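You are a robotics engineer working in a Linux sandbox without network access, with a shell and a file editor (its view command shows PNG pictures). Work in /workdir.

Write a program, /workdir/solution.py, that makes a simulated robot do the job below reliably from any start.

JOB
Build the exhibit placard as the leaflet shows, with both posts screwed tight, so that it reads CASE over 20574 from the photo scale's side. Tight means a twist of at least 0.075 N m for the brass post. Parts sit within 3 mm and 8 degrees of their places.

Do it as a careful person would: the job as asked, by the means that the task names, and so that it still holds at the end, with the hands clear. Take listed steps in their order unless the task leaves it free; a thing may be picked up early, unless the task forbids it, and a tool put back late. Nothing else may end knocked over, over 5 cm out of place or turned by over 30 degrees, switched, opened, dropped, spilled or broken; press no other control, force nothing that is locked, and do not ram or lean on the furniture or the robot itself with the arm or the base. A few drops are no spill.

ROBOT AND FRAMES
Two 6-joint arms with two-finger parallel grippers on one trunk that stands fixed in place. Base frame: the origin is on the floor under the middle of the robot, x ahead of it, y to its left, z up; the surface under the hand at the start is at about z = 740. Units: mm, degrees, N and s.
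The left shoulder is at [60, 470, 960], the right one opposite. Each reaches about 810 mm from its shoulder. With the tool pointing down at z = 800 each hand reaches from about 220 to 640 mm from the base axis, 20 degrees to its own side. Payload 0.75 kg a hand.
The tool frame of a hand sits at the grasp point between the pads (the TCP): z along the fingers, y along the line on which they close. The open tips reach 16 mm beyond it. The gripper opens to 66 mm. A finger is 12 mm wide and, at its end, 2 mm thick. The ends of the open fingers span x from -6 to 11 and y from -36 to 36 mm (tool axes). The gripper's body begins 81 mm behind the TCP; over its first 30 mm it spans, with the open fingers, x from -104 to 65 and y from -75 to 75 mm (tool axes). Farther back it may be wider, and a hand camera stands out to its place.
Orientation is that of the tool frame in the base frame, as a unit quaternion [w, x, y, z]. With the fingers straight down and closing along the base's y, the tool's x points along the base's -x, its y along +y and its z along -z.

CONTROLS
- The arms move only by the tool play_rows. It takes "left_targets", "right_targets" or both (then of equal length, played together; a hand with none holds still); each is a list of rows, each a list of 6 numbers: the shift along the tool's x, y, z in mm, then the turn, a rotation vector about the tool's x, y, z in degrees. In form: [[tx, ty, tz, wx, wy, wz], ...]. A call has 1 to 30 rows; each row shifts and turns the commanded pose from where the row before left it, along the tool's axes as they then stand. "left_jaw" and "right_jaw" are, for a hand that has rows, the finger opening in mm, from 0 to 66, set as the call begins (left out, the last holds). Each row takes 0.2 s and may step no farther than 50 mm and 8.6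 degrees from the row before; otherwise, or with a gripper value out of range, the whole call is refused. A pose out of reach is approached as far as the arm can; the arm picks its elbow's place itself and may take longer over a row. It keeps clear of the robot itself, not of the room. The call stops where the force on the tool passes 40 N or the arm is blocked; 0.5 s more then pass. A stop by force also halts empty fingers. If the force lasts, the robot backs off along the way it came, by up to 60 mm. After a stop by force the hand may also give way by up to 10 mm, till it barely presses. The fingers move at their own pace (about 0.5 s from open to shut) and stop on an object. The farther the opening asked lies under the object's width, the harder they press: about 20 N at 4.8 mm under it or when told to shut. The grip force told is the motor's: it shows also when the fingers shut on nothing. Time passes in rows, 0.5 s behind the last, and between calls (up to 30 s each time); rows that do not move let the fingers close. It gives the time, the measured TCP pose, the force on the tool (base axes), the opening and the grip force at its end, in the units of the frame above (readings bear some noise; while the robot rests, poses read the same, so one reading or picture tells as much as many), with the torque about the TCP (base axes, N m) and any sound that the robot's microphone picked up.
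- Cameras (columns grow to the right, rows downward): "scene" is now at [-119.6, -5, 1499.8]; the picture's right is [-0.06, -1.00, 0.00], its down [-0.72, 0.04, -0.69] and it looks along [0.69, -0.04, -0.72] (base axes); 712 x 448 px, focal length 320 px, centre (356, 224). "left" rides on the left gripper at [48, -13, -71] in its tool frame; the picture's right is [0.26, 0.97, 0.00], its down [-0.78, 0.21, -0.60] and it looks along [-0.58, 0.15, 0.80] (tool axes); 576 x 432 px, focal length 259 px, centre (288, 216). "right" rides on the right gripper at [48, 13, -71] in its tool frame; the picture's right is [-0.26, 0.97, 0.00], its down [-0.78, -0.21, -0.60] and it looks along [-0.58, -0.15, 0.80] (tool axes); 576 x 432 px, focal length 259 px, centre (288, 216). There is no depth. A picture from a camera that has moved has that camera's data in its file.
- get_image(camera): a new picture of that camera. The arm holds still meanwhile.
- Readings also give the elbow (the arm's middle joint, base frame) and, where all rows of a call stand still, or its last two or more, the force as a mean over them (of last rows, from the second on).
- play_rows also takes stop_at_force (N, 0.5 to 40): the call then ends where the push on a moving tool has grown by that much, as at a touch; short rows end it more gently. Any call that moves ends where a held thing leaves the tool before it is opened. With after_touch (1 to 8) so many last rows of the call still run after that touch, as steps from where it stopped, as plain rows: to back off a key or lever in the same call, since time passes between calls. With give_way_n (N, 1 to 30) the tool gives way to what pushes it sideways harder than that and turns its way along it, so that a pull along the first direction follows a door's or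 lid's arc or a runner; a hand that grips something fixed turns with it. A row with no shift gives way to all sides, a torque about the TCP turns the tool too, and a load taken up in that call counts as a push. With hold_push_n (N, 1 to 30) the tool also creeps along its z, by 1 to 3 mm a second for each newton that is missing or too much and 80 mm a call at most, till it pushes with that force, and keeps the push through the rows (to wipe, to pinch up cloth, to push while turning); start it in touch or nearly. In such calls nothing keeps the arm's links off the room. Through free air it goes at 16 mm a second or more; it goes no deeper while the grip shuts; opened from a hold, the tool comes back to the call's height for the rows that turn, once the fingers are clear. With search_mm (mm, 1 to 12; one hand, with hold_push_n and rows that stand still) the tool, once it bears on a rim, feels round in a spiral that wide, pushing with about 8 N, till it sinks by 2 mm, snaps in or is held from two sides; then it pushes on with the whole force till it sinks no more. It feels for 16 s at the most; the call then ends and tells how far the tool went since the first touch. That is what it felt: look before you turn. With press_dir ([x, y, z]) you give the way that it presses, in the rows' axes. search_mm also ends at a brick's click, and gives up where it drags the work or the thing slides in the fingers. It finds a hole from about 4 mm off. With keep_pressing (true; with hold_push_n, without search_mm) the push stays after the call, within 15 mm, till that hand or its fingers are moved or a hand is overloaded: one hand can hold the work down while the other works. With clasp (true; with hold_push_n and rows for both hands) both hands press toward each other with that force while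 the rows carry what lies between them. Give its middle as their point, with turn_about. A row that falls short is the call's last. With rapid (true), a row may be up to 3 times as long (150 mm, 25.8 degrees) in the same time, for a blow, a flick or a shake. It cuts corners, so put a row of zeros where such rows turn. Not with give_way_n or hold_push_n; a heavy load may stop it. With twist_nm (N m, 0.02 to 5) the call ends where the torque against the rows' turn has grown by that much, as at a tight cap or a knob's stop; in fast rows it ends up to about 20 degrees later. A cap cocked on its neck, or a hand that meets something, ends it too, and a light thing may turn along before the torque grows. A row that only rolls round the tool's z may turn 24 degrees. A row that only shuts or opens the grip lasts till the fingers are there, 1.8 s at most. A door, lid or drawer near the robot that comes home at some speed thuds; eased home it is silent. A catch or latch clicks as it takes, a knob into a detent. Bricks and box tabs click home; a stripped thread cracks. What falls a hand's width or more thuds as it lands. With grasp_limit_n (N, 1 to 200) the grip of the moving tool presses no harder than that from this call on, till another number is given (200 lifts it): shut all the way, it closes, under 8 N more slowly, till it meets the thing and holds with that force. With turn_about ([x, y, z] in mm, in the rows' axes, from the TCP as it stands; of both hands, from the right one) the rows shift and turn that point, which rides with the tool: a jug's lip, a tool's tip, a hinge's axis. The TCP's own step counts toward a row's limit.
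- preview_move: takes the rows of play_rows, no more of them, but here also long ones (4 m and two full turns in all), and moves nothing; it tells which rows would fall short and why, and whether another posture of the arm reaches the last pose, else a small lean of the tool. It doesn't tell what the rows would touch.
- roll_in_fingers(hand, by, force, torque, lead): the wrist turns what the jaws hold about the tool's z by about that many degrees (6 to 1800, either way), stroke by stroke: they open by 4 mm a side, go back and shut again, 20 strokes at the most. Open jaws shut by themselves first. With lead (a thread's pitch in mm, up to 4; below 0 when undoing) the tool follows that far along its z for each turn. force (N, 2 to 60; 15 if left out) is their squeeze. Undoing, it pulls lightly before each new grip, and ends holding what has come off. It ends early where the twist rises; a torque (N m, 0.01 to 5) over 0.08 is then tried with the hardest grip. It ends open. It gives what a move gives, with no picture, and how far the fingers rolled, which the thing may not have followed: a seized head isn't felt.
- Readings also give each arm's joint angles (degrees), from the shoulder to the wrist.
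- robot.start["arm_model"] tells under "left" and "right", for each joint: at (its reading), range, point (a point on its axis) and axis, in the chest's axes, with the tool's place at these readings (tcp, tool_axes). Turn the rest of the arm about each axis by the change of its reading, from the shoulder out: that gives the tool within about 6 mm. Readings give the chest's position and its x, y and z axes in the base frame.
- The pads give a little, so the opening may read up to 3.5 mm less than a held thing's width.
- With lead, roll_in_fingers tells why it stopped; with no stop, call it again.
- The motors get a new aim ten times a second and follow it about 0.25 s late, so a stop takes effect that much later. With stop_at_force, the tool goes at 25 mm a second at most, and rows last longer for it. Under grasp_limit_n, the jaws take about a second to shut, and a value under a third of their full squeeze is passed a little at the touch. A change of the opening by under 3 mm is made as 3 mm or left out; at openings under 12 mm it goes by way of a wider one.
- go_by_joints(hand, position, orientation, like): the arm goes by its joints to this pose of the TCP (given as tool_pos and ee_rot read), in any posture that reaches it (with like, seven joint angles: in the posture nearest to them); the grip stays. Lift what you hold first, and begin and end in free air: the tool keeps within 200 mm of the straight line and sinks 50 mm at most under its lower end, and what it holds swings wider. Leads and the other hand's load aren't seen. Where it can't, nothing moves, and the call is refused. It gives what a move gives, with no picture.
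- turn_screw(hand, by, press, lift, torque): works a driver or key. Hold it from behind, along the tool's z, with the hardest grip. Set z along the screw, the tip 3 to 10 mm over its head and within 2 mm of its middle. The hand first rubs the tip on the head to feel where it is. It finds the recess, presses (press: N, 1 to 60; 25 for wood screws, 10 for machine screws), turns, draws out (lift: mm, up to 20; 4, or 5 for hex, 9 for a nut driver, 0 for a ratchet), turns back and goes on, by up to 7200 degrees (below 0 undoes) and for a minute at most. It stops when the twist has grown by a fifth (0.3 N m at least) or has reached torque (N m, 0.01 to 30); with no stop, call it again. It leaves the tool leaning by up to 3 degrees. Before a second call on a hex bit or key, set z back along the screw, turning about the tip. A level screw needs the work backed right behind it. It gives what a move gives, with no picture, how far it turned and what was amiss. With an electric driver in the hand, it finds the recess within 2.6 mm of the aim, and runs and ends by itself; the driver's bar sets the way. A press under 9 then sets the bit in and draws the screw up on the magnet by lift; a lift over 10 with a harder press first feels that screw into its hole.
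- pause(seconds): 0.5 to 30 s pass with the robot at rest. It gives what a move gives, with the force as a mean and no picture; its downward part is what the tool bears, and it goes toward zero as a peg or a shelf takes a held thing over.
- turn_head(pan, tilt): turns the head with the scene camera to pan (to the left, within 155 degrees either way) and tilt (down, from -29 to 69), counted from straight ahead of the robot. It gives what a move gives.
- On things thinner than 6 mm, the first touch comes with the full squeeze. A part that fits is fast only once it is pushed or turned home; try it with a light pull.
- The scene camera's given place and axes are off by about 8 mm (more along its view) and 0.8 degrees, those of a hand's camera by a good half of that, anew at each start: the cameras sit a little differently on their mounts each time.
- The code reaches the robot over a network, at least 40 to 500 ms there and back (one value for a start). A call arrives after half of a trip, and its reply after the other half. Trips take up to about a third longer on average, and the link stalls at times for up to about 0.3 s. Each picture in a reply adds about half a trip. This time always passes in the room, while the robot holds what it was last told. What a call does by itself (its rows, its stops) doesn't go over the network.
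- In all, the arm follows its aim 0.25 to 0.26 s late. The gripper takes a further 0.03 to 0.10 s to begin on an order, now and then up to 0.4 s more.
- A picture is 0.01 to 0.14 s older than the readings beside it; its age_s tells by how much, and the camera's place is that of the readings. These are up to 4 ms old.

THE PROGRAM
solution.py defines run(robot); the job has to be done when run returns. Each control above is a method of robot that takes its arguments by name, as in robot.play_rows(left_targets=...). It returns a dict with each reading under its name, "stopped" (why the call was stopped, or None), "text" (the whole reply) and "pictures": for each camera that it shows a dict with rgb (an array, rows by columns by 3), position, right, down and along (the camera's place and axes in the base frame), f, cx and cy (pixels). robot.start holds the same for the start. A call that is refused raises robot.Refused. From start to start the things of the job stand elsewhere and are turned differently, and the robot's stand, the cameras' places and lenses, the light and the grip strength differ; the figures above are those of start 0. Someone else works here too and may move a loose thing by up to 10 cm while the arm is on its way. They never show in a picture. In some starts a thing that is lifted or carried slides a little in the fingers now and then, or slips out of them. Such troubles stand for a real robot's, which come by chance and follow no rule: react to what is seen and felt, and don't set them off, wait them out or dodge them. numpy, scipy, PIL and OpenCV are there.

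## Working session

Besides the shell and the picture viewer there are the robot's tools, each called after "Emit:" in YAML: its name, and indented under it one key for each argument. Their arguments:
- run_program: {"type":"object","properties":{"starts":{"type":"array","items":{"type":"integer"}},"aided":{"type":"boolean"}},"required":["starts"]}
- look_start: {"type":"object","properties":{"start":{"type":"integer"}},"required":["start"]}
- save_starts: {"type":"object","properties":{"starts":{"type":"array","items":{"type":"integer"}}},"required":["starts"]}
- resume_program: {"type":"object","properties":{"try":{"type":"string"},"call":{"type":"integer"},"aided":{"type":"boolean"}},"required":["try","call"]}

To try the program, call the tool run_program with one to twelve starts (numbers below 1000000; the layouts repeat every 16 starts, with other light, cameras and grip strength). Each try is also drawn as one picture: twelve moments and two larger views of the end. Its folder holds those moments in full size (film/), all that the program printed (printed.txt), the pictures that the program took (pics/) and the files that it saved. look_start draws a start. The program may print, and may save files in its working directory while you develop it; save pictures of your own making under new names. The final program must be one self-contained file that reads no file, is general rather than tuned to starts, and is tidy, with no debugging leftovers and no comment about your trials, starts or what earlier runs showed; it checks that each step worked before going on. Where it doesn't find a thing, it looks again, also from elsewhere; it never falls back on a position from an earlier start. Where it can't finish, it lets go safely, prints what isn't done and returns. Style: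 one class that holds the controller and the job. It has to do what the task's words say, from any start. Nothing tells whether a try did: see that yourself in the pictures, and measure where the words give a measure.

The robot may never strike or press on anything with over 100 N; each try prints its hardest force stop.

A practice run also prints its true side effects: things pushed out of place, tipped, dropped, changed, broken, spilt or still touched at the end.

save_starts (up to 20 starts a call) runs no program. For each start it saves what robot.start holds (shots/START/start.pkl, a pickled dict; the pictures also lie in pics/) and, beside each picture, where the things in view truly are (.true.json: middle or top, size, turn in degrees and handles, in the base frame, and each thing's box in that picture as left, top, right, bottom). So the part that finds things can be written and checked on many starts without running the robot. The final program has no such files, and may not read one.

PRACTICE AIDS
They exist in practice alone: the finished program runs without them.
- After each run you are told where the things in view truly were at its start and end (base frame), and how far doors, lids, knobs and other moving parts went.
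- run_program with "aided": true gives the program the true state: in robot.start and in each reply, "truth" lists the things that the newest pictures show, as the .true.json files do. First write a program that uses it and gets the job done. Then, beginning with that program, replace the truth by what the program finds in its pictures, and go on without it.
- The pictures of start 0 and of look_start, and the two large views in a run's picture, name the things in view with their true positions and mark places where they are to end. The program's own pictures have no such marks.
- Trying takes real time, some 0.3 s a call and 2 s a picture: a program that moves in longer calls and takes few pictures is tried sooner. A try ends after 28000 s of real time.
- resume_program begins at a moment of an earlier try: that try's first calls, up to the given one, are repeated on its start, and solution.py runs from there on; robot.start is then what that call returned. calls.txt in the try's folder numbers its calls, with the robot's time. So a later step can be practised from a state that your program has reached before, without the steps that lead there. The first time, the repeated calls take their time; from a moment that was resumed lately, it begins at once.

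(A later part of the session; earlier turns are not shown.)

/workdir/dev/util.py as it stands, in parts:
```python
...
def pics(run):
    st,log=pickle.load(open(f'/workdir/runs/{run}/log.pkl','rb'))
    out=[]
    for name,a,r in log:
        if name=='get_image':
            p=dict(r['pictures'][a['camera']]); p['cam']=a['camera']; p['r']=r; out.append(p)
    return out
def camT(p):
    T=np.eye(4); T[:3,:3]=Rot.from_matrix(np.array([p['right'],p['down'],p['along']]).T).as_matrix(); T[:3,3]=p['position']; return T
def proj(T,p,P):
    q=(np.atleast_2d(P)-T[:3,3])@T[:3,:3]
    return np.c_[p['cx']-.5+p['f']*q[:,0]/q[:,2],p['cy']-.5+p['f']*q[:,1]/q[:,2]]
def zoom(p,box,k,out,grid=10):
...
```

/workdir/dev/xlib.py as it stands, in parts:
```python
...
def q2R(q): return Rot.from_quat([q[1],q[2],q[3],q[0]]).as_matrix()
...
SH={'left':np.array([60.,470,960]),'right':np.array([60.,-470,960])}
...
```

Emit:
run_program:
  starts: [0,3,6,12]
  aided: true

```text
start 0: the program ran to its end; ended at 216 s after 167 calls; force stops 0; side effects: none; picture: runs/005_start0/film.png
truly, at the start (base frame, mm): placard base middle [445.0, -22.0, 754.0], turned -96.0 degrees; number tile middle [310.0, 300.0, 765.0], turned 176.0 degrees; number tile middle [594.0, 287.0, 765.0], turned -42.0 degrees; number tile middle [314.0, 466.0, 765.0], turned 105.0 degrees; number tile middle [318.0, 374.0, 765.0], turned -73.0 degrees; number tile middle [330.0, 169.0, 765.0], turned -6.0 degrees; letter tile middle [443.0, 495.0, 765.0], turned 0.0 degrees; letter tile middle [634.0, 401.0, 765.0], turned 60.0 degrees; letter tile middle [659.0, 241.0, 765.0], turned 106.0 degrees; letter tile middle [632.0, 195.0, 765.0], turned -178.0 degrees; letter rail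 middle [303.0, -11.0, 749.0], turned -103.0 degrees; title bar middle [580.0, -52.0, 758.0], turned -94.0 degrees; photo scale middle [366.0, -392.0, 748.0], turned 109.0 degrees; brass post middle [495.0, -272.0, 812.0], turned -105.0 degrees; brass post middle [479.0, -330.0, 812.0], turned -105.0 degrees; tile block middle [450.0, 315.0, 748.0], turned -90.0 degrees
truly, at the end (base frame, mm): placard base middle [445.0, -22.0, 754.0], turned -96.0 degrees; number tile middle [310.0, 300.0, 765.0], turned 176.0 degrees; number tile middle [594.0, 287.0, 765.0], turned -42.0 degrees; number tile middle [314.0, 466.0, 765.0], turned 105.0 degrees; number tile middle [318.0, 374.0, 765.0], turned -73.0 degrees; number tile middle [330.0, 169.0, 765.0], turned -6.0 degrees; letter tile middle [443.0, 495.0, 765.0], turned 0.0 degrees; letter tile middle [634.0, 401.0, 765.0], turned 60.0 degrees; letter tile middle [659.0, 241.0, 765.0], turned 106.0 degrees; letter tile middle [632.0, 195.0, 765.0], turned -178.0 degrees; letter rail middle [303.0, -11.0, 749.0], turned -103.0 degrees; title bar middle [580.0, -52.0, 758.0], turned -94.0 degrees; photo scale middle [366.0, -392.0, 748.0], turned 109.0 degrees; brass post middle [495.0, -272.0, 812.0], turned -105.0 degrees; brass post middle [479.0, -330.0, 812.0], turned -105.0 degrees; powder jar middle [365.0, -555.0, 763.0], turned -90.0 degrees
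8] err [ 0.9  2.3 -0.1] rot [-0.1  0.2 -0.1] F [2.4, 3.7, 0.3] gap 66.1 0.0  
 t 176.7 right p [ 392.  -121.7  955.3] err [-2.2  0.3  1.9] rot [ 0.  -0.1 -0.1] F [-4.4, -3.9, -0.6] gap 66.1 0.0  
 t 178.7 right p [ 331.4 -154.9  940.5] err [ 1.6  0.3 -1.5] rot [ 0.2  0.2 -0.7] F [3.8, 3.0, -0.2] gap 66.1 0.2  
 t 181.0 right p [400.8 -35.4 931.4] err [ 0.4 -4.5  0.8] rot [-0.3  0.  -0.4] F [-3.6, -4.9, -1.1] gap 66.1 0.1  
 t 182.3 right p [ 356.7 -128.6  928.1] err [ 0.4  2.9 -1.9] rot [-0.6 -0.2  0.7] F [2.5, 4.1, -0.6] gap 66.1 0.0  
 t 184.0 right p [454.2 -62.1 857.8] err [-6.2  0.7  0.4] rot [-0.3 -0.1  0.8] F [-5.3, -5.0, 1.0] gap 66.1 0.0  
 t 185.8 right p [ 351.5 -108.2  925.9] err [ 0.8  0.6 -4.1] rot [ 0.1  0.3 -0.3] F [3.6, 4.0, -1.1] gap 66.1 0.1  
 t 187.8 right p [385.8  21.9 950.8] err [-0.6 -3.9  0.2] rot [ 0.  -0.1 -0.6] F [-5.1, -8.5, -2.1] gap 66.1 0.1  
 t 189.2 right p [ 331.6 -112.8  926.3] err [-0.4  3.4 -3.7] rot [-0.6 -0.1  1. ] F [3.6, 4.4, -0.8] gap 66.1 0.1  
 t 190.8 right p [409.1 -82.1 894.8] err [-4.6 -0.8 -0.6] rot [-0.3 -0.1  0.6] F [-3.9, -5.1, -0.3] gap 66.1 0.0  
 t 192.1 right p [ 350.3 -156.   927.4] err [-2.1  4.1 -2.6] rot [ 0.   0.5 -0. ] F [3.0, 4.7, -0.4] gap 66.1 0.1  
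 t 193.9 right p [431.  -82.6 890. ] err [-6.4  1.5  0.9] rot [-0.1  0.5  0.1] F [-4.7, -5.1, -0.5] gap 66.1 0.1  
 t 195.9 right p [ 348.9 -165.3  926.9] err [ 2.  -1.3 -3.1] rot [-0.1  0.1  0.1] F [4.4, 3.7, -0.2] gap 66.1 0.1  
 t 198.0 right p [399.5 -96.1 877.5] err [-0.4 -5.3  1.3] rot [-0.2  0.   0.2] F [-4.3, -4.7, -0.4] gap 66.1 0.0  
 t 200.1 right p [ 357.5 -115.3  926.6] err [ 1.5 -0.7 -3.4] rot [ 0.   0.4 -0.7] F [3.9, 4.9, -0.4] gap 66.1 0.0  
 t 202.4 right p [461.3  36.1 849.6] err [ 1.2 -3.2  0.5] rot [-0.1  0.1 -0.7] F [-6.7, -9.5, -0.2] gap 66.1 0.0  
 t 204.8 right p [ 362.2 -112.9  927.2] err [ 1.2 -1.9 -2.8] rot [-0.4  0.1 -0.1] F [3.8, 4.2, -0.8] gap 66.1 0.0  
 t 207.3 right p [412.7 -84.8 856.7] err [ 0.4 -2.9  1.9] rot [ 0.  -0.  -0.3] F [-3.5, -4.5, 1.0] gap 66.1 0.1  
 t 209.1 right p [ 323.6 -120.8  927.9] err [ 2.  -0.6 -2.1] rot [ 0.2 -0.  -1. ] F [1.7, 4.8, 0.1] gap 66.1 0.1  
 t 211.3 right p [363.4  13.1 864.4] err [ 1.6 -3.2  3.3] rot [ 0.1 -0.1 -0.5] F [-2.7, -6.9, 0.9] gap 66.1 0.1  
 t 213.7 right p [ 396.4 -299.2  973.2] err [-3.6  0.8 -6.8] rot [-0.1  0.8 -0.1] F [-1.2, 0.9, -2.2] gap 66.1 0.1  
 t 215.7 right p [ 330.3 -479.1 1018.4] err [ 0.3  0.9 -1.6] rot [1.  0.2 0.5] F [3.5, 0.1, 1.7] gap 66.1 0.1

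start 3: the program ran to its end; ended at 265 s after 167 calls; force stops 0; side effects: none; picture: runs/005_start3/film.png
truly, at the start (base frame, mm): placard base middle [439.0, -28.0, 754.0], turned -89.0 degrees; number tile middle [305.0, 178.0, 765.0], turned -119.0 degrees; number tile middle [397.0, 407.0, 765.0], turned -119.0 degrees; number tile middle [636.0, -131.0, 765.0], turned -71.0 degrees; number tile middle [671.0, 202.0, 765.0], turned 141.0 degrees; number tile middle [633.0, 85.0, 765.0], turned 160.0 degrees; letter tile middle [534.0, -103.0, 765.0], turned 107.0 degrees; letter tile middle [318.0, 333.0, 765.0], turned -24.0 degrees; letter tile middle [589.0, 288.0, 765.0], turned 141.0 degrees; letter tile middle [579.0, 211.0, 765.0], turned 158.0 degrees; letter rail middle [310.0, -50.0, 749.0], turned -104.0 degrees; title bar middle [581.0, -40.0, 758.0], turned 89.0 degrees; photo scale middle [462.0, -386.0, 748.0], turned 109.0 degrees; brass post middle [602.0, -285.0, 812.0], turned -64.0 degrees; brass post middle [628.0, -339.0, 812.0], turned -64.0 degrees; tile block middle [450.0, 265.0, 748.0], turned -90.0 degrees
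truly, at the end (base frame, mm): placard base middle [439.0, -28.0, 754.0], turned -89.0 degrees; number tile middle [305.0, 178.0, 765.0], turned -119.0 degrees; number tile middle [397.0, 407.0, 765.0], turned -119.0 degrees; number tile middle [636.0, -131.0, 765.0], turned -71.0 degrees; number tile middle [671.0, 202.0, 765.0], turned 141.0 degrees; number tile middle [633.0, 85.0, 765.0], turned 160.0 degrees; letter tile middle [534.0, -103.0, 765.0], turned 107.0 degrees; letter tile middle [318.0, 333.0, 765.0], turned -24.0 degrees; letter tile middle [589.0, 288.0, 765.0], turned 141.0 degrees; letter tile middle [579.0, 211.0, 765.0], turned 158.0 degrees; letter rail middle [310.0, -50.0, 749.0], turned -104.0 degrees; title bar middle [581.0, -40.0, 758.0], turned 89.0 degrees; photo scale middle [462.0, -386.0, 748.0], turned 109.0 degrees; brass post middle [602.0, -285.0, 812.0], turned -64.0 degrees; brass post middle [628.0, -339.0, 812.0], turned -64.0 degrees; powder jar middle [365.0, -605.0, 763.0], turned -90.0 degrees
 err [ 0.2  2.3 -2.3] rot [-0.2  0.   0.2] F [2.4, 4.3, -0.4] gap 65.5 0.1  
 t 218.7 right p [406.7 -75.8 909.3] err [-3.9 -0.2 -1.1] rot [-0.3 -0.   0.2] F [-4.0, -4.6, -0.3] gap 65.5 0.1  
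 t 220.8 right p [ 330.8 -171.4  928.4] err [-0.7  4.  -3.5] rot [-0.5  0.1 -0. ] F [2.2, 3.2, -1.4] gap 65.5 0.0  
 t 222.4 right p [ 383.9 -127.7  952.8] err [-4.3  0.3 -0.6] rot [-0.3  0.1 -0. ] F [-4.3, -4.2, -1.0] gap 65.5 0.2  
 t 225.2 right p [ 328.2 -159.8  938.8] err [ 3.2  0.2 -3.2] rot [-0.3  0.3 -1. ] F [2.3, 4.5, -0.3] gap 65.5 0.0  
 t 227.8 right p [393.9 -40.8 930.3] err [-0.5 -3.9 -0.3] rot [-0.5  0.  -0.3] F [-3.1, -5.7, -0.4] gap 65.5 0.0  
 t 229.7 right p [ 352.7 -133.2  926.3] err [ 1.2  3.1 -3.7] rot [-0.8 -0.1  0.7] F [3.2, 4.8, -0.1] gap 65.5 0.1  
 t 231.8 right p [451.2 -68.7 858.2] err [-3.2  0.1  0.8] rot [-0.3 -0.1  0.6] F [-4.6, -5.3, 0.3] gap 65.5 0.0  
 t 234.0 right p [ 350.2 -111.9  926.3] err [ 4.3  1.7 -3.7] rot [-0.3  0.1 -0.7] F [3.8, 4.1, -0.9] gap 65.5 0.0  
 t 236.2 right p [382.6  19.3 949.9] err [ 2.2 -0.5 -0.7] rot [-0.5 -0.1 -0.4] F [-4.6, -8.6, -1.7] gap 65.5 0.0  
 t 238.3 right p [ 329.7 -117.7  926.8] err [ 2.5  3.3 -3.2] rot [-0.9 -0.2  0.8] F [3.1, 4.9, 0.3] gap 65.5 0.1  
 t 240.1 right p [406.1 -87.5 897.6] err [-1.6 -0.2  2.2] rot [-0.6 -0.2  0.5] F [-4.5, -4.8, 0.1] gap 65.5 0.0  
 t 242.1 right p [ 347.8 -160.9  927. ] err [ 0.2  4.  -3. ] rot [-0.3  0.2 -0.2] F [3.6, 4.4, 0.0] gap 65.5 0.0  
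 t 244.1 right p [429.5 -87.2 891. ] err [-1.9  2.9  1.9] rot [-0.4  0.   0.1] F [-3.3, -3.1, 0.4] gap 65.5 0.0  
 t 246.6 right p [ 345.1 -169.   927. ] err [ 3.  -0.2 -3. ] rot [-0.5 -0.1  0. ] F [4.0, 2.6, -1.1] gap 65.5 0.1  
 t 249.0 right p [394.4 -99.2 875.9] err [ 0.5 -2.4 -0.3] rot [-0.5 -0.2  0.1] F [-4.2, -4.1, -0.4] gap 65.5 0.0  
 t 251.7 right p [ 353.7 -118.7  925. ] err [ 2.5  0.7 -5. ] rot [-0.5  0.1 -0.9] F [4.1, 4.2, -0.6] gap 65.5 0.1  
 t 254.2 right p [456.   30.7 847.7] err [ 1.9 -2.6 -1.4] rot [-0.3  0.1 -0.6] F [-5.3, -8.5, 0.2] gap 65.5 0.1  
 t 257.2 right p [ 358.3 -116.1  926.4] err [ 2.1 -0.3 -3.6] rot [-0.7  0.  -0.2] F [3.3, 3.5, -1.1] gap 65.5 0.0  
 t 260.0 right p [407.3 -91.6 855.6] err [ 1.  -3.7  0.8] rot [-0.5 -0.1 -0.1] F [-2.8, -4.5, 1.0] gap 65.5 0.0  
 t 263.3 right p [ 398.6 -298.5  973. ] err [-1.4  1.5 -7. ] rot [ 0.1  1.  -0.3] F [-0.2, 0.1, -2.0] gap 65.5 0.0  
 t 265.3 right p [ 331.5 -477.1 1019.1] err [ 1.5  2.9 -0.9] rot [ 0.8 -0.1  0.8] F [4.1, -0.7, 0.8] gap 65.5 0.0

start 6: the program ran to its end; ended at 247 s after 167 calls; force stops 0; side effects: none; picture: runs/005_start6/film.png
truly, at the start (base frame, mm): placard base middle [443.0, -56.0, 754.0], turned -84.0 degrees; number tile middle [316.0, 337.0, 765.0], turned 150.0 degrees; number tile middle [292.0, 286.0, 765.0], turned 103.0 degrees; number tile middle [371.0, 414.0, 765.0], turned -9.0 degrees; number tile middle [613.0, 378.0, 765.0], turned -18.0 degrees; number tile middle [433.0, 407.0, 765.0], turned 63.0 degrees; letter tile middle [339.0, 152.0, 765.0], turned 4.0 degrees; letter tile middle [287.0, 228.0, 765.0], turned -134.0 degrees; letter tile middle [303.0, 413.0, 765.0], turned 69.0 degrees; letter tile middle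 [691.0, 320.0, 765.0], turned 90.0 degrees; letter rail middle [299.0, -38.0, 749.0], turned -95.0 degrees; title bar middle [606.0, -189.0, 758.0], turned 103.0 degrees; photo scale middle [280.0, -351.0, 748.0], turned 98.0 degrees; brass post middle [406.0, -330.0, 812.0], turned -77.0 degrees; brass post middle [420.0, -389.0, 812.0], turned -77.0 degrees; tile block middle [450.0, 265.0, 748.0], turned -90.0 degrees
truly, at the end (base frame, mm): placard base middle [443.0, -56.0, 754.0], turned -84.0 degrees; number tile middle [316.0, 337.0, 765.0], turned 150.0 degrees; number tile middle [292.0, 286.0, 765.0], turned 103.0 degrees; number tile middle [371.0, 414.0, 765.0], turned -9.0 degrees; number tile middle [613.0, 378.0, 765.0], turned -18.0 degrees; number tile middle [433.0, 407.0, 765.0], turned 63.0 degrees; letter tile middle [339.0, 152.0, 765.0], turned 4.0 degrees; letter tile middle [287.0, 228.0, 765.0], turned -134.0 degrees; letter tile middle [303.0, 413.0, 765.0], turned 69.0 degrees; letter tile middle [691.0, 320.0, 765.0], turned 90.0 degrees; letter rail middle [299.0, -38.0, 749.0], turned -95.0 degrees; title bar middle [606.0, -189.0, 758.0], turned 103.0 degrees; photo scale middle [280.0, -351.0, 748.0], turned 98.0 degrees; brass post middle [406.0, -330.0, 812.0], turned -77.0 degrees; brass post middle [420.0, -389.0, 812.0], turned -77.0 degrees; post block middle [415.0, -360.0, 758.0], turned -77.0 degrees
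64.2 -37.2   9.5] rot [-30.6  -9.9  92. ] F [0.0, -1.2, 0.0] gap 65.9 0.1  ['right hand out of reach, approached as far as the arm can: row 1 (row 1: joint 6 at its end (1 is at the shoulder); short by 7.0 mm and 7.0 degrees)']
 t 211.8 right p [ 362.9 -203.3  963.8] err [ 29.9 -36.   33.8] rot [-30.7  -8.8  93.7] F [0.6, -0.2, -2.8] gap 65.9 0.0  
 t 215.1 right p [ 291.6 -149.9  873.3] err [-121.3  -87.8  -13.1] rot [-30.8 -10.2  92.2] F [-1.9, -1.8, 2.0] gap 65.9 0.0  
 t 218.3 right p [ 346.9 -192.   952.3] err [ -1.5 -42.2  22.3] rot [-30.7  -8.8  93. ] F [-0.3, 0.5, -3.2] gap 65.9 0.0  
 t 221.3 right p [ 306.6 -140.2  880. ] err [-121.5  -62.9   -2.9] rot [-31.   -8.1  83.1] F [-2.6, -3.9, 0.5] gap 65.9 0.0  ['right hand out of reach, approached as far as the arm can: row 11 (row 11: joint 6 at its end (1 is at the shoulder); short by 9.0 mm and 7.0 degrees)']
 t 222.9 right p [ 319.9 -215.1  961.9] err [-11.1 -88.7  31.9] rot [-30.5  -8.4  84.4] F [2.1, 3.4, -0.3] gap 65.9 0.0  
 t 224.8 right p [ 220.1 -180.9  898.6] err [-149.3 -177.1  -22.5] rot [-31.   -9.2  83.4] F [0.7, -0.1, 2.3] gap 65.9 0.2  
 t 227.7 right p [ 333.4 -235.7  973.3] err [ 18.3 -86.6  43. ] rot [-31.2  -7.8  84.6] F [-1.8, -2.1, -2.1] gap 65.9 0.0  
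 t 230.6 right p [ 329.5 -165.4  961.8] err [-58.9 -31.5  22.3] rot [-31.3  -8.1  83.8] F [-1.9, -3.7, -0.8] gap 65.9 0.0  
 t 232.8 right p [ 361.5 -200.8  975.8] err [ 13.5 -30.   45.8] rot [-31.2  -8.   83.4] F [2.7, 5.1, -1.2] gap 65.9 0.1  
 t 234.9 right p [ 307.7 -126.7  836.8] err [-144.   -68.5  -12.6] rot [-31.5  -8.3  82.7] F [-2.5, -4.9, 0.7] gap 65.9 0.0  
 t 236.7 right p [ 339.1 -190.4  957.6] err [-23.  -43.7  27.6] rot [-31.2  -7.4  83.6] F [-1.0, -0.5, -1.5] gap 65.9 0.0  
 t 238.5 right p [ 311.5 -145.6  869.7] err [-112.1  -72.     0.6] rot [-30.9  -8.7  82.8] F [-0.6, -0.9, 2.2] gap 65.9 0.1  
 t 240.3 right p [ 351.1 -196.3  964.2] err [ -5.4 -34.2  34.2] rot [-31.4  -7.   83.5] F [0.1, 0.6, -2.7] gap 65.9 0.1  
 t 242.1 right p [ 313.6 -124.9  909.2] err [-124.   -28.3   -1.6] rot [-31.1  -7.9  83. ] F [-3.1, -4.9, 0.2] gap 65.9 0.1  
 t 245.3 right p [ 459.8 -140.6 1065.5] err [ 59.8 159.4  85.5] rot [-30.7  -8.   84.6] F [-5.6, -6.6, -2.3] gap 65.9 0.0  
 t 246.6 right p [ 504.5 -159.1 1106.7] err [174.5 320.9  86.7] rot [-34.4   0.4 113.7] F [-3.4, -2.0, -2.0] gap 65.9 0.1  ['right hand out of reach, approached as far as the arm can: row 2 (row 2: the arm is stretched; short by 4.0 mm and 1.0 degrees)']

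start 12: the program ran to its end; ended at 235 s after 167 calls; force stops 0; side effects: none; picture: runs/005_start12/film.png
truly, at the start (base frame, mm): placard base middle [438.0, -40.0, 754.0], turned -89.0 degrees; number tile middle [584.0, 238.0, 765.0], turned -61.0 degrees; number tile middle [432.0, 467.0, 765.0], turned -14.0 degrees; number tile middle [334.0, 225.0, 765.0], turned -41.0 degrees; number tile middle [279.0, 98.0, 765.0], turned -164.0 degrees; number tile middle [327.0, 310.0, 765.0], turned 175.0 degrees; letter tile middle [530.0, 395.0, 765.0], turned -72.0 degrees; letter tile middle [274.0, 285.0, 765.0], turned -80.0 degrees; letter tile middle [327.0, 350.0, 765.0], turned -16.0 degrees; letter tile middle [449.0, 417.0, 765.0], turned -157.0 degrees; letter rail middle [341.0, -33.0, 749.0], turned -89.0 degrees; title bar middle [559.0, -68.0, 758.0], turned -82.0 degrees; photo scale middle [323.0, -327.0, 748.0], turned -65.0 degrees; brass post middle [454.0, -302.0, 812.0], turned -91.0 degrees; brass post middle [453.0, -362.0, 812.0], turned -91.0 degrees; tile block middle [450.0, 265.0, 748.0], turned -90.0 degrees
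truly, at the end (base frame, mm): placard base middle [438.0, -40.0, 754.0], turned -89.0 degrees; number tile middle [584.0, 238.0, 765.0], turned -61.0 degrees; number tile middle [432.0, 467.0, 765.0], turned -14.0 degrees; number tile middle [334.0, 225.0, 765.0], turned -41.0 degrees; number tile middle [279.0, 98.0, 765.0], turned -164.0 degrees; number tile middle [327.0, 310.0, 765.0], turned 175.0 degrees; letter tile middle [530.0, 395.0, 765.0], turned -72.0 degrees; letter tile middle [274.0, 285.0, 765.0], turned -80.0 degrees; letter tile middle [327.0, 350.0, 765.0], turned -16.0 degrees; letter tile middle [449.0, 417.0, 765.0], turned -157.0 degrees; letter rail middle [341.0, -33.0, 749.0], turned -89.0 degrees; title bar middle [559.0, -68.0, 758.0], turned -82.0 degrees; photo scale middle [323.0, -327.0, 748.0], turned -65.0 degrees; brass post middle [454.0, -302.0, 812.0], turned -91.0 degrees; brass post middle [453.0, -362.0, 812.0], turned -91.0 degrees; leaflet middle [779.0, -47.0, 873.0], turned -102.0 degrees
 -0.3  0.2] F [2.2, 5.1, -0.3] gap 65.7 0.0  
 t 214.2 right p [360.    9.6 897.8] err [-2.9 -2.7  1.6] rot [-0.2 -0.1  0.2] F [-2.3, -5.0, 0.6] gap 65.7 0.0  
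 t 216.4 right p [ 314.2 -124.7  928.1] err [-1.1  2.4 -1.9] rot [-0.1 -0.1  0.1] F [1.6, 4.8, -0.3] gap 65.7 0.1  
 t 218.7 right p [391.7 -95.4 915. ] err [-3.7 -0.4  0.7] rot [0.1 0.2 0.1] F [-4.0, -3.5, -0.3] gap 65.7 0.1  
 t 220.3 right p [ 321.3 -173.8  929.2] err [ 3.2  2.  -0.8] rot [ 0.4  0.5 -0.7] F [3.1, 2.8, -0.2] gap 65.7 0.0  
 t 222.0 right p [ 368.8 -112.   928.8] err [-1.  -2.6  0.8] rot [ 0.4  0.1 -0.3] F [-3.4, -4.3, -0.5] gap 65.7 0.1  
 t 225.2 right p [ 327.1 -160.5  934.8] err [ 0.5  2.5 -2.3] rot [ 0.2  0.4 -0.1] F [2.2, 3.8, -0.5] gap 65.7 0.0  
 t 226.3 right p [ 334.2 -154.1  938.6] err [-82.5 -90.9  -7.7] rot [ 12.1   5.6 -74.5] F [-2.1, -2.7, -0.4] gap 65.7 0.0  ['right hand out of reach, approached as far as the arm can: row 2 (row 2: joint 6 at its end (1 is at the shoulder); short by 10.0 mm and 7.0 degrees)']
 t 227.5 right p [ 325.6 -144.7  939. ] err [-16.8 -14.2   9. ] rot [  14.4   12.5 -108.7] F [0.2, -0.9, -0.4] gap 65.7 0.1  ['right hand out of reach, approached as far as the arm can: row 1 (row 1: joint 6 at its end (1 is at the shoulder); short by 8.0 mm and 4.0 degrees)']
 t 228.4 right p [ 326.4 -145.1  938.8] err [ -82.8 -116.9   45. ] rot [  16.4   21.5 -146. ] F [-0.3, 0.0, 1.4] gap 65.7 0.1  ['right hand out of reach, approached as far as the arm can: row 1 (row 1: joint 6 at its end (1 is at the shoulder); short by 24.0 mm and 7.0 degrees)']
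 t 229.6 right p [ 325.1 -144.1  938.8] err [-4.4  3.2  8.8] rot [-30.9 -19.8 150.9] F [-1.0, -1.0, 0.2] gap 65.7 0.1  ['right hand out of reach, approached as far as the arm can: row 1 (row 1: joint 6 at its end (1 is at the shoulder); short by 15.0 mm and 7.0 degrees)']
 t 230.5 right p [ 323.2 -142.3  938.8] err [-61.3 -37.1  10.6] rot [-30.7 -10.6  93.8] F [0.0, -0.5, 0.2] gap 65.7 0.0  ['right hand out of reach, approached as far as the arm can: row 1 (row 1: joint 6 at its end (1 is at the shoulder); short by 7.0 mm and 7.0 degrees)']
 t 233.9 right p [ 469.7  -85.6 1060.5] err [ 69.7 214.4  80.5] rot [-30.7 -10.3  95.1] F [-6.2, -6.8, -3.2] gap 65.7 0.0  
 t 234.9 right p [ 478.8  -87.  1068.4] err [148.8 393.   48.4] rot [-36.8   1.8 135.3] F [-1.5, -1.6, 0.5] gap 65.7 0.1  ['right hand out of reach, approached as far as the arm can: row 1 (row 1: the arm is stretched; short by 21.0 mm and 5.0 degrees)']
```

```bash
cd /workdir; python3 - <<'EOF'
import sys; sys.path.insert(0,'dev')
from util import *
P=pics('005_start0')
print([p['cam'][0] for p in P])
ims=[]
for i in (1,3,4,29,31,32):
    im=(255*(P[i]['rgb']/255.)**.6).astype(np.uint8)
    ims.append(zoom({'rgb':im},(0,0,576,432),1,None,grid=20))
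    T=camT(P[i]); h=P[i]['cam']; R=q2R(P[i]['r'][h+'_ee_rot']); t=np.array(P[i]['r'][h+'_tool_pos'])
    print(h,np.round(R.T@(T[:3,3]-t),2),np.round(Rot.from_matrix(R.T@T[:3,:3]).as_rotvec(degrees=True),2),P[i]['r'][h+'_finger_gap'])
cv2.imwrite('v/a.png',np.vstack([np.hstack(ims[:3]),np.hstack(ims[3:])]))
for h in SH:
    A=[]
    for s in (0,3,6,12):
      for p in pics(f'005_start{s}'):
        if p['cam']==h:
            T=camT(p); R=q2R(p['r'][h+'_ee_rot']); t=np.array(p['r'][h+'_tool_pos'])
            A.append(np.r_[R.T@(T[:3,3]-t),Rot.from_matrix(R.T@T[:3,:3]).as_rotvec(degrees=True)])
    print(h,np.round(np.mean(A,0),3),np.round(np.std(A,0),3))
EOF
```

```text
['s', 'l', 'l', 'l', 'l', 'l', 'l', 'l', 'l', 'l', 'l', 'l', 'l', 'l', 'l', 'l', 'l', 'l', 'l', 'l', 'l', 'l', 'l', 'l', 'l', 'l', 'l', 'l', 'l', 'r', 'r', 'r', 'r', 'r', 'r', 'r', 'r', 'r', 'r', 'r', 'r', 'r', 'r', 'r', 'r', 'r', 'r', 'r', 'r', 'r', 'r', 'r', 'r', 'r', 'r', 'r', 'r']Traceback (most recent call last):
  File "<stdin>", line 9, in <module>
KeyError: 'left_ee_rot'
```

View /workdir/v/a.png

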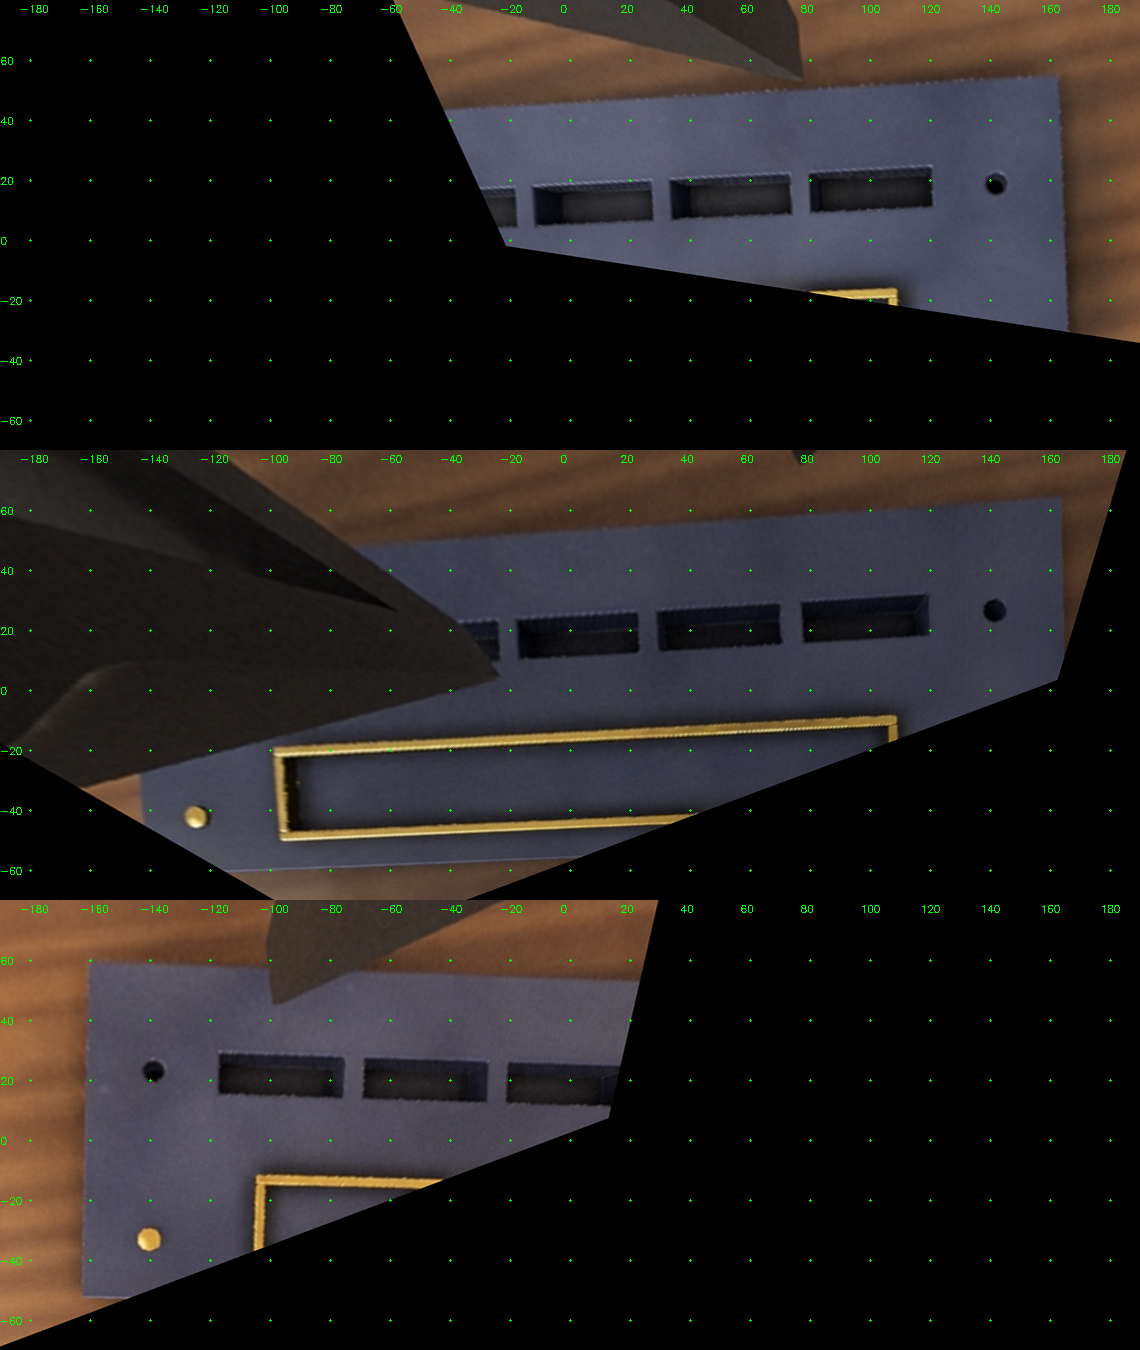

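```bash
cd /workdir; rm -f v/*.png; python3 - <<'EOF'
import re
s=open('dev/util.py').read()
s=s.replace("    out=[]\n    for name,a,r in log:\n","    out=[]; last=st\n    for name,a,r in log:\n        if 'left_tool_pos' in r: last=r\n").replace("p['r']=r;","p['r']=last;")
open('dev/util.py','w').write(s)
EOF
python3 - <<'EOF'
import sys; sys.path.insert(0,'dev')
from util import *
P=pics('005_start0')
ims=[]
for i in (1,3,4,29,31,32):
    im=(255*(P[i]['rgb']/255.)**.6).astype(np.uint8)
    ims.append(zoom({'rgb':im},(0,0,576,432),1,None,grid=20))
cv2.imwrite('v/a.png',np.vstack([np.hstack(ims[:3]),np.hstack(ims[3:])]))
for h in SH:
    A=[]
    for s in (0,3,6,12):
      for p in pics(f'005_start{s}'):
        if p['cam']==h:
            T=camT(p); R=q2R(p['r'][h+'_ee_rot']); t=np.array(p['r'][h+'_tool_pos'])
            A.append(np.r_[R.T@(T[:3,3]-t),Rot.from_matrix(R.T@T[:3,:3]).as_rotvec(degrees=True)])
    print(h,np.round(np.mean(A,0),3),np.round(np.std(A,0),3))
    print(np.round(Rot.from_rotvec(np.mean(A,0)[3:],degrees=True).as_matrix().T,4))
print([p['r']['left_finger_gap'] for p in P[1:7]])
EOF
```

```text
left [ 47.891 -12.652 -70.712 -31.159 -23.979  72.443] [0.492 0.359 0.433 0.09  0.088 0.072]
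[[ 2.559e-01  9.667e-01 -1.000e-04]
 [-7.757e-01  2.053e-01 -5.967e-01]
 [-5.768e-01  1.527e-01  8.025e-01]]
right [ 48.29   12.752 -70.663 -25.664 -33.356 100.815] [1.074 0.808 0.511 0.095 0.093 0.066]
[[-0.2563  0.9666  0.    ]
 [-0.7759 -0.2057 -0.5964]
 [-0.5765 -0.1529  0.8027]]
[66.1, 52.1, 40.0, 26.0, 12.0, 0.0]
```

View /workdir/v/a.png

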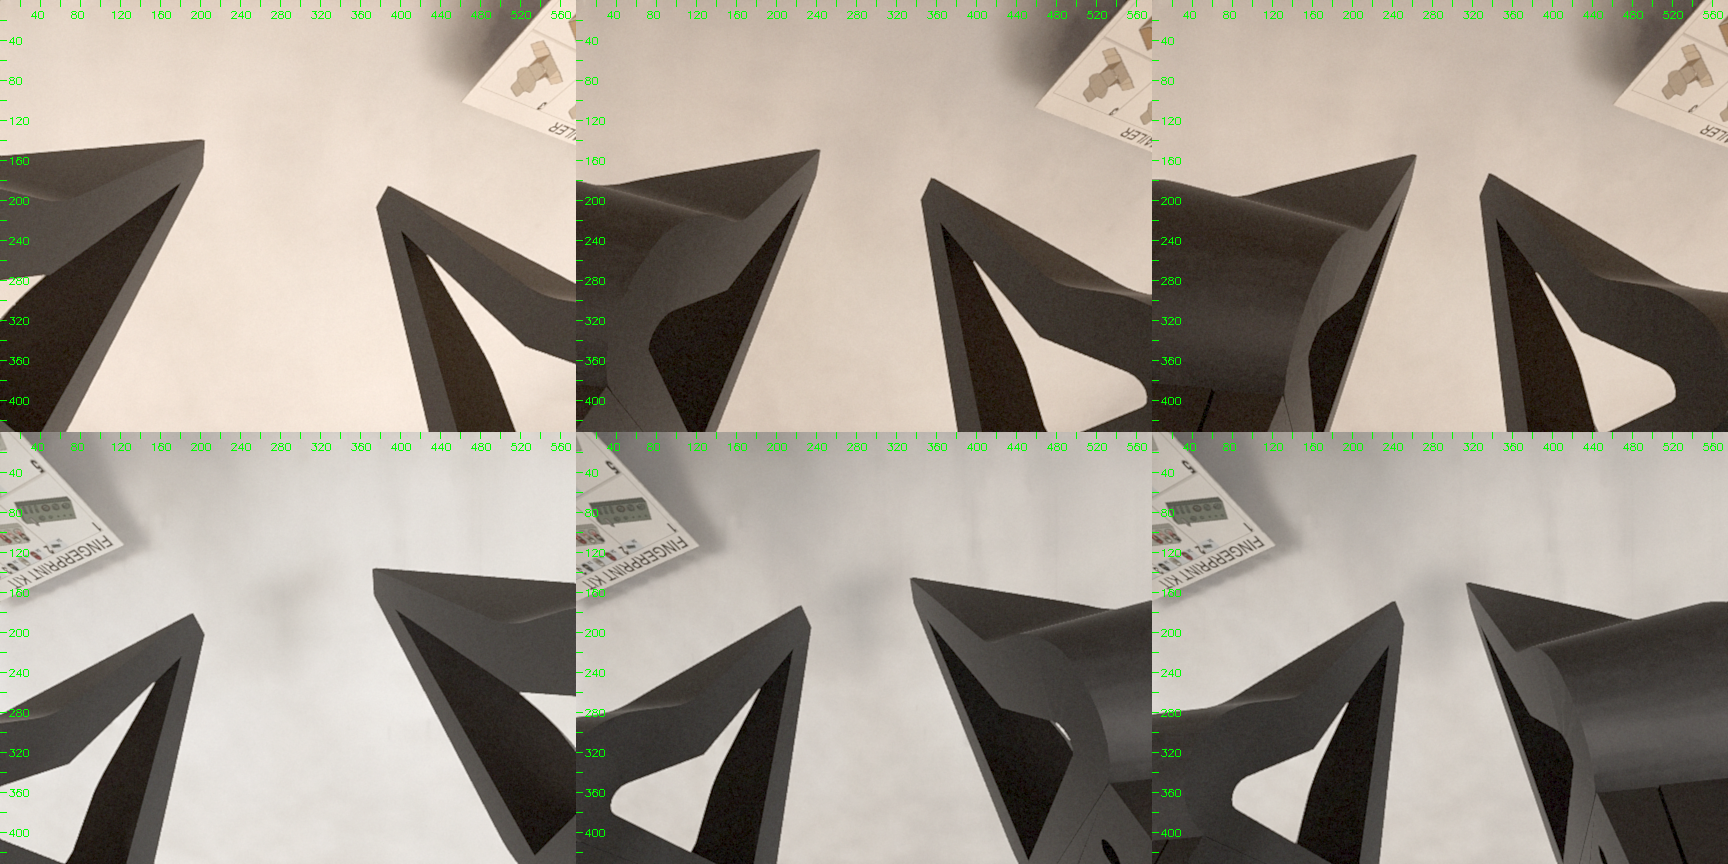

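```bash
cd /workdir; cat > dev/fing1.py <<'EOF'
import sys; sys.path.insert(0,'dev')
from util import *
from scipy.optimize import least_squares
from skimage import measure
EOF
python3 -c "import skimage" ; python3 -c "import matplotlib; print(matplotlib.__version__)"; python3 -c "import numba"; cat > dev/fing1.py <<'EOF'
import sys; sys.path.insert(0,'dev')
from util import *
from scipy.optimize import least_squares
from scipy.ndimage import map_coordinates
def mount(h):
    s=1 if h=='right' else -1
    T=np.eye(4); T[:3,:3]=Rot.from_matrix(np.array([[-.2561*s,.9667,0],[-.7758,-.2055*s,-.5966],[-.5767,-.1528*s,.8026]]).T).as_matrix(); T[:3,3]=[48.1,12.7*s,-70.7]; return T
def dT(v):
    T=np.eye(4); T[:3,:3]=Rot.from_rotvec(v[3:],degrees=True).as_matrix(); T[:3,3]=v[:3]; return T
def edge_pts(g,a,b,L=5,t0=.08,t1=.92):
    d=b-a; n=np.array([-d[1],d[0]])/np.linalg.norm(d)
    ts=np.linspace(t0,t1,max(6,int(np.linalg.norm(d)/4))); s=np.arange(-L,L+.01,.25)
    out=[]
    for t in ts:
        c=a+t*d
        if not(8<c[0]<568 and 8<c[1]<424): continue
        pr=map_coordinates(g,[c[1]+s*n[1],c[0]+s*n[0]],order=1)
        lo,hi=pr[:4].mean(),pr[-4:].mean()
        if abs(hi-lo)<50: continue
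        f=(pr-lo)/(hi-lo); k=np.argmin(abs(f-.5)); 
        if k<2 or k>len(s)-3: continue
        o=s[k]+(.5-f[k])/((f[k+1]-f[k-1])/.5)
        out.append(c+o*n)
    return np.array(out)
data=[]
for s in (0,3,6,12):
    P=pics(f'005_start{s}')
    for h,i0 in (('left',1),('right',29)):
        for i in range(i0,i0+4):
            p=P[i]; g=p['rgb'].astype(float).mean(2)
            m=(cv2.GaussianBlur(g,(0,0),1)<.55*np.percentile(g,80)).astype(np.uint8)
            n,lab,st,_=cv2.connectedComponentsWithStats(m)
            big=sorted(np.argsort(-st[1:,4])[:2]+1,key=lambda k:st[k,0])
            for side,k in zip((-1,1),big):
                c=max(cv2.findContours((lab==k).astype(np.uint8),cv2.RETR_EXTERNAL,cv2.CHAIN_APPROX_NONE)[0],key=len)
                v=cv2.approxPolyDP(c,1.3,True)[:,0].astype(float)
                ia=np.argmin(v[:,1]+side*.4*v[:,0]); st_=-1 if side<0 else 1
                A=v[ia]; B=v[(ia+st_)%len(v)]; D=v[(ia+2*st_)%len(v)]; C=v[(ia-st_)%len(v)]
                if np.linalg.norm(A-B)>35 or np.linalg.norm(B-D)<80 or np.linalg.norm(A-C)<80: print('skip',s,h,i,side,A,B,C,D); continue
                data.append(dict(s=s,h=h,gap=p['r'][h+'_finger_gap'],side=side,p=p,E=[edge_pts(g,A,C),edge_pts(g,A,B,4,.25,.75),edge_pts(g,B,D)]))
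keys=sorted({(d['s'],d['h']) for d in data})
def res(x,ret=False):
    A=x[0:3];B=x[3:6];C=np.r_[x[6:8],-25];D=np.r_[x[8:10],-40]
    out=[]
    for d in data:
        k=keys.index((d['s'],d['h'])); T=mount(d['h']); e=x[10+6*k:16+6*k]; T[:3,3]+=e[:3]; T[:3,:3]=dT(e)[:3,:3]@T[:3,:3]
        Q=np.array([A,B,C,D])+[0,d['gap']/2,0]; Q[:,1]*=d['side']
        u=proj(T,d['p'],Q)
        for (i,j),E in zip(((0,2),(0,1),(1,3)),d['E']):
            if len(E)==0: continue
            t=u[j]-u[i]; n=np.array([-t[1],t[0]])/np.linalg.norm(t); out.append((E-u[i])@n)
    r=np.concatenate(out)
    if ret: return r
    return np.r_[r/.5,(x[10:].reshape(-1,6)/[2.5,2.5,2.5,.3,.3,.3]).ravel()]
x0=np.r_[6,0,16,-3,0,16,15,15,-8,0,np.zeros(6*len(keys))]
o=least_squares(res,x0,loss='soft_l1')
print(np.round(o.x[:10],2)); 
for k,e in zip(keys,o.x[10:].reshape(-1,6)): print(k,np.round(e,2))
r=res(o.x,True); print(len(r),np.std(r),np.median(abs(r)))
EOF
python3 dev/fing1.py
```

```text
skip 0 left 2 -1 [224. 145.] [225. 150.] [  0. 173.] [222. 172.]
skip 0 left 2 1 [369. 183.] [360. 201.] [373. 182.] [360. 209.]
skip 0 left 3 -1 [243. 150.] [239. 176.] [226. 151.] [139. 431.]
skip 0 left 3 1 [355. 178.] [345. 198.] [381. 191.] [382. 431.]
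skip 0 left 4 -1 [263. 155.] [256. 188.] [259. 154.] [176. 431.]
skip 0 left 4 1 [337. 174.] [328. 193.] [342. 175.] [328. 203.]
skip 0 right 29 -1 [193. 182.] [203. 200.] [189. 182.] [203. 206.]
skip 0 right 29 1 [373. 137.] [374. 163.] [380. 136.] [508. 418.]
skip 0 right 30 -1 [209. 177.] [219. 195.] [ 56. 260.] [220. 201.]
skip 0 right 30 1 [352. 142.] [355. 169.] [357. 141.] [462. 405.]
skip 0 right 31 -1 [225. 174.] [233. 191.] [214. 178.] [234. 200.]
skip 0 right 32 -1 [242. 169.] [251. 189.] [ 67. 273.] [251. 199.]
skip 0 right 32 1 [314. 151.] [319. 176.] [318. 150.] [405. 430.]
skip 3 left 1 -1 [187. 144.] [188. 165.] [  0. 164.] [183. 177.]
skip 3 left 1 1 [360. 187.] [358. 188.] [514. 285.] [349. 208.]
skip 3 left 2 -1 [207. 149.] [207. 168.] [ 84. 166.] [202. 182.]
skip 3 left 2 1 [343. 183.] [334. 200.] [496. 284.] [334. 211.]
skip 3 left 3 -1 [223. 153.] [224. 160.] [ 89. 177.] [222. 175.]
skip 3 left 3 1 [328. 180.] [320. 198.] [331. 180.] [337. 418.]
skip 3 left 4 -1 [243. 158.] [239. 182.] [236. 158.] [160. 384.]
skip 3 left 4 1 [311. 176.] [304. 194.] [316. 177.] [312. 414.]
skip 3 right 29 -1 [201. 173.] [211. 191.] [176. 184.] [211. 197.]
skip 3 right 29 1 [372. 127.] [373. 151.] [399. 126.] [497. 375.]
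skip 3 right 30 1 [353. 132.] [354. 153.] [535. 141.] [358. 164.]
skip 3 right 31 1 [337. 136.] [336. 143.] [498. 149.] [340. 163.]
skip 3 right 32 -1 [249. 160.] [257. 180.] [242. 162.] [240. 391.]
skip 3 right 32 1 [317. 142.] [321. 165.] [333. 142.] [400. 380.]
skip 6 left 1 -1 [202. 141.] [201. 164.] [197. 140.] [101. 357.]
skip 6 left 2 1 [347. 176.] [338. 193.] [486. 260.] [338. 201.]
skip 6 left 3 -1 [236. 149.] [232. 174.] [233. 148.] [155. 361.]
skip 6 right 29 -1 [188. 177.] [200. 198.] [162. 188.] [200. 205.]
skip 6 right 30 -1 [208. 172.] [219. 197.] [204. 172.] [177. 431.]
skip 6 right 30 1 [368. 130.] [370. 160.] [391. 129.] [514. 431.]
skip 6 right 31 -1 [225. 168.] [235. 194.] [216. 170.] [202. 431.]
skip 6 right 31 1 [348. 135.] [352. 166.] [357. 134.] [475. 431.]
skip 6 right 32 1 [325. 141.] [331. 172.] [352. 142.] [432. 431.]
skip 12 left 1 -1 [221. 137.] [219. 157.] [210. 136.] [120. 362.]
skip 12 left 1 1 [381. 179.] [372. 195.] [412. 193.] [372. 200.]
skip 12 left 2 -1 [239. 142.] [235. 166.] [229. 141.] [152. 362.]
skip 12 left 2 1 [366. 175.] [357. 192.] [375. 178.] [393. 391.]
skip 12 left 4 -1 [272. 150.] [259. 198.] [264. 150.] [207. 362.]
skip 12 right 29 -1 [208. 195.] [217. 211.] [199. 198.] [217. 217.]
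skip 12 right 30 -1 [224. 191.] [233. 211.] [219. 192.] [203. 431.]
skip 12 right 30 1 [359. 157.] [358. 166.] [517. 186.] [361. 183.]
skip 12 right 31 -1 [238. 187.] [246. 204.] [201. 210.] [246. 214.]
skip 12 right 31 1 [343. 161.] [342. 169.] [520. 203.] [344. 183.]
skip 12 right 32 -1 [255. 183.] [262. 200.] [245. 188.] [262. 216.]
skip 12 right 32 1 [323. 166.] [326. 185.] [328. 166.] [415. 430.]
[  9.36   0.5   21.12  -0.31   0.08  19.53  18.29  21.69 -22.09   6.11]
(0, 'left') [-2.07 -2.94  6.99 -0.41  0.25 -0.26]
(0, 'right') [ 0.58  1.07  0.12  0.25 -0.27 -0.11]
(3, 'right') [-2.17 -1.24 -0.78 -0.07 -0.16  0.22]
(6, 'left') [ 5.97  1.21 -7.82 -0.21 -0.33 -0.02]
(6, 'right') [-7.57 -2.97 12.04 -0.05  0.15  0.28]
(12, 'left') [ 0.41 -6.01 -5.77 -0.17  0.31 -0.63]
(12, 'right') [ 6.55 -1.29  0.51 -0.14  0.03  0.08]
1659 0.15553236260374498 0.0837166791461573Traceback (most recent call last):
  File "<string>", line 1, in <module>
    import skimage
ModuleNotFoundError: No module named 'skimage'
Traceback (most recent call last):
  File "<string>", line 1, in <module>
    import matplotlib; print(matplotlib.__version__)
    ^^^^^^^^^^^^^^^^^
ModuleNotFoundError: No module named 'matplotlib'
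Traceback (most recent call last):
  File "<string>", line 1, in <module>
    import numba
ModuleNotFoundError: No module named 'numba'
```

```bash
cd /workdir; python3 - <<'EOF'
s=open('dev/fing1.py').read()
i=s.index('data=[]')
head=s[:i]
open('dev/fing0.py','w').write(head)
open('dev/fing1.py','w').write('from fing0 import *\n'+'''
data=[]
for s in (0,3,6,12):
    P=pics(f'005_start{s}')
    for h,i0 in (('left',1),('right',29)):
        for i in range(i0,i0+4):
            p=P[i]; g=p['rgb'].astype(float).mean(2)
            m=(cv2.GaussianBlur(g,(0,0),1)<.55*np.percentile(g,80)).astype(np.uint8)
            n,lab,st,_=cv2.connectedComponentsWithStats(m)
            big=sorted(np.argsort(-st[1:,4])[:2]+1,key=lambda k:st[k,0])
            for side,k in zip((-1,1),big):
                v=np.argwhere(lab==k)[:,::-1]
                A=v[np.argmin(v[:,1]+side*.6*v[:,0])]
                data.append(dict(s=s,h=h,gap=p['r'][h+'_finger_gap'],side=side,p=p,g=g,A=A,E=None))
keys=sorted({(d['s'],d['h']) for d in data})
def uv(x,d):
    A=x[0:3];B=x[3:6];C=np.r_[x[6:8],-20];D=np.r_[x[8:10],-35]
    k=keys.index((d['s'],d['h'])); T=mount(d['h']); e=x[10+6*k:16+6*k]; T[:3,3]+=e[:3]; T[:3,:3]=dT(e)[:3,:3]@T[:3,:3]
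    Q=np.array([A,B,C,D])+[0,d['gap']/2,0]; Q[:,1]*=d['side']
    return proj(T,d['p'],Q)
pri=lambda x:(x[10:].reshape(-1,6)/[2.5,2.5,2.5,.3,.3,.3]).ravel()
x0=np.r_[9,0,18,0,0,17,18,19,-20,5,np.zeros(6*len(keys))]
x=least_squares(lambda x:np.r_[np.concatenate([uv(x,d)[0]-d['A'] for d in data]),pri(x),.01*(x-x0)[:10]],x0,loss='soft_l1').x
print(np.round(x[:3],2))
x[3:6]=x[:3]+[-9.5,-.4,-1.5]; x[6:10]=[16,20,-8,0]
def res(x,ret=False):
    out=[]
    for d in data:
        u=uv(x,d)
        for (i,j),E in zip(((0,2),(0,1),(1,3)),d['E']):
            if len(E)==0: continue
            t=u[j]-u[i]; n=np.array([-t[1],t[0]])/np.linalg.norm(t); out.append((E-u[i])@n)
    r=np.concatenate(out)
    if ret: return r
    return np.r_[r/.3,pri(x)]
for L in (20,12,6,4,4):
    for d in data:
        u=uv(x,d); g=d['g']
        d['E']=[edge_pts(g,u[0],u[2],L,.05,.6),edge_pts(g,u[0],u[1],min(L,8),.25,.7),edge_pts(g,u[1],u[3],min(L,12),.1,.9)]
    x=least_squares(res,x,loss='soft_l1',max_nfev=30).x
    r=res(x,True); print(np.round(x[:10],2),len(r),np.std(r),np.median(abs(r)))
for k,e in zip(keys,x[10:].reshape(-1,6)): print(k,np.round(e,2))
ims=[]
for i in (0,6,8,14):
    im=cv2.resize(data[i]['p']['rgb'][:,:,::-1],None,fx=1.5,fy=1.5)
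    for d in data[i:i+2]:
        u=((uv(x,d)+.5)*1.5-.5)
        cv2.polylines(im,[np.round(u[[2,0,1,3]]*16).astype(np.int32)],False,(0,255,0),1,cv2.LINE_AA,4)
    ims.append(im[150:,100:760])
cv2.imwrite('v/a.png',np.vstack([np.hstack(ims[:2]),np.hstack(ims[2:])]))
''')
EOF
cd /workdir; python3 dev/fing1.py
```

```text
[ 9.01  0.4  18.21]
[  9.17   0.47  20.19  -0.53   0.09  18.51  16.72  19.32 -19.9    5.37] 4557 0.1846605970762667 0.11351884276251353
[  9.24   0.46  20.15  -0.45   0.07  18.35  16.72  19.54 -20.29   5.6 ] 5063 0.34606219846034114 0.12559487698832433
[  9.19   0.46  20.17  -0.53   0.07  18.41  16.7   19.55 -20.19   5.52] 5083 0.199185982223826 0.12229376336820316
[  9.22   0.42  20.06  -0.51   0.05  18.32  16.68  19.55 -20.11   5.47] 5082 0.18597041157813335 0.11447476107618026
[  9.22   0.42  20.06  -0.51   0.05  18.31  16.68  19.55 -20.1    5.47] 5082 0.18408246302916556 0.11547135926327122
(0, 'left') [-2.34 -2.9   5.96 -0.39  0.3  -0.28]
(0, 'right') [-1.57  1.54  3.43  0.34 -0.13  0.09]
(3, 'left') [ 5.37  4.42 -0.55 -0.   -0.58 -0.52]
(3, 'right') [-2.11 -0.18 -3.41  0.03 -0.11  0.62]
(6, 'left') [ 5.66  0.85 -8.71 -0.35 -0.33 -0.18]
(6, 'right') [-7.85 -3.02 10.96 -0.12  0.21  0.28]
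(12, 'left') [ 0.18 -5.89 -7.33 -0.04  0.44 -0.57]
(12, 'right') [ 5.86 -0.86  0.57 -0.11  0.08  0.28]
```

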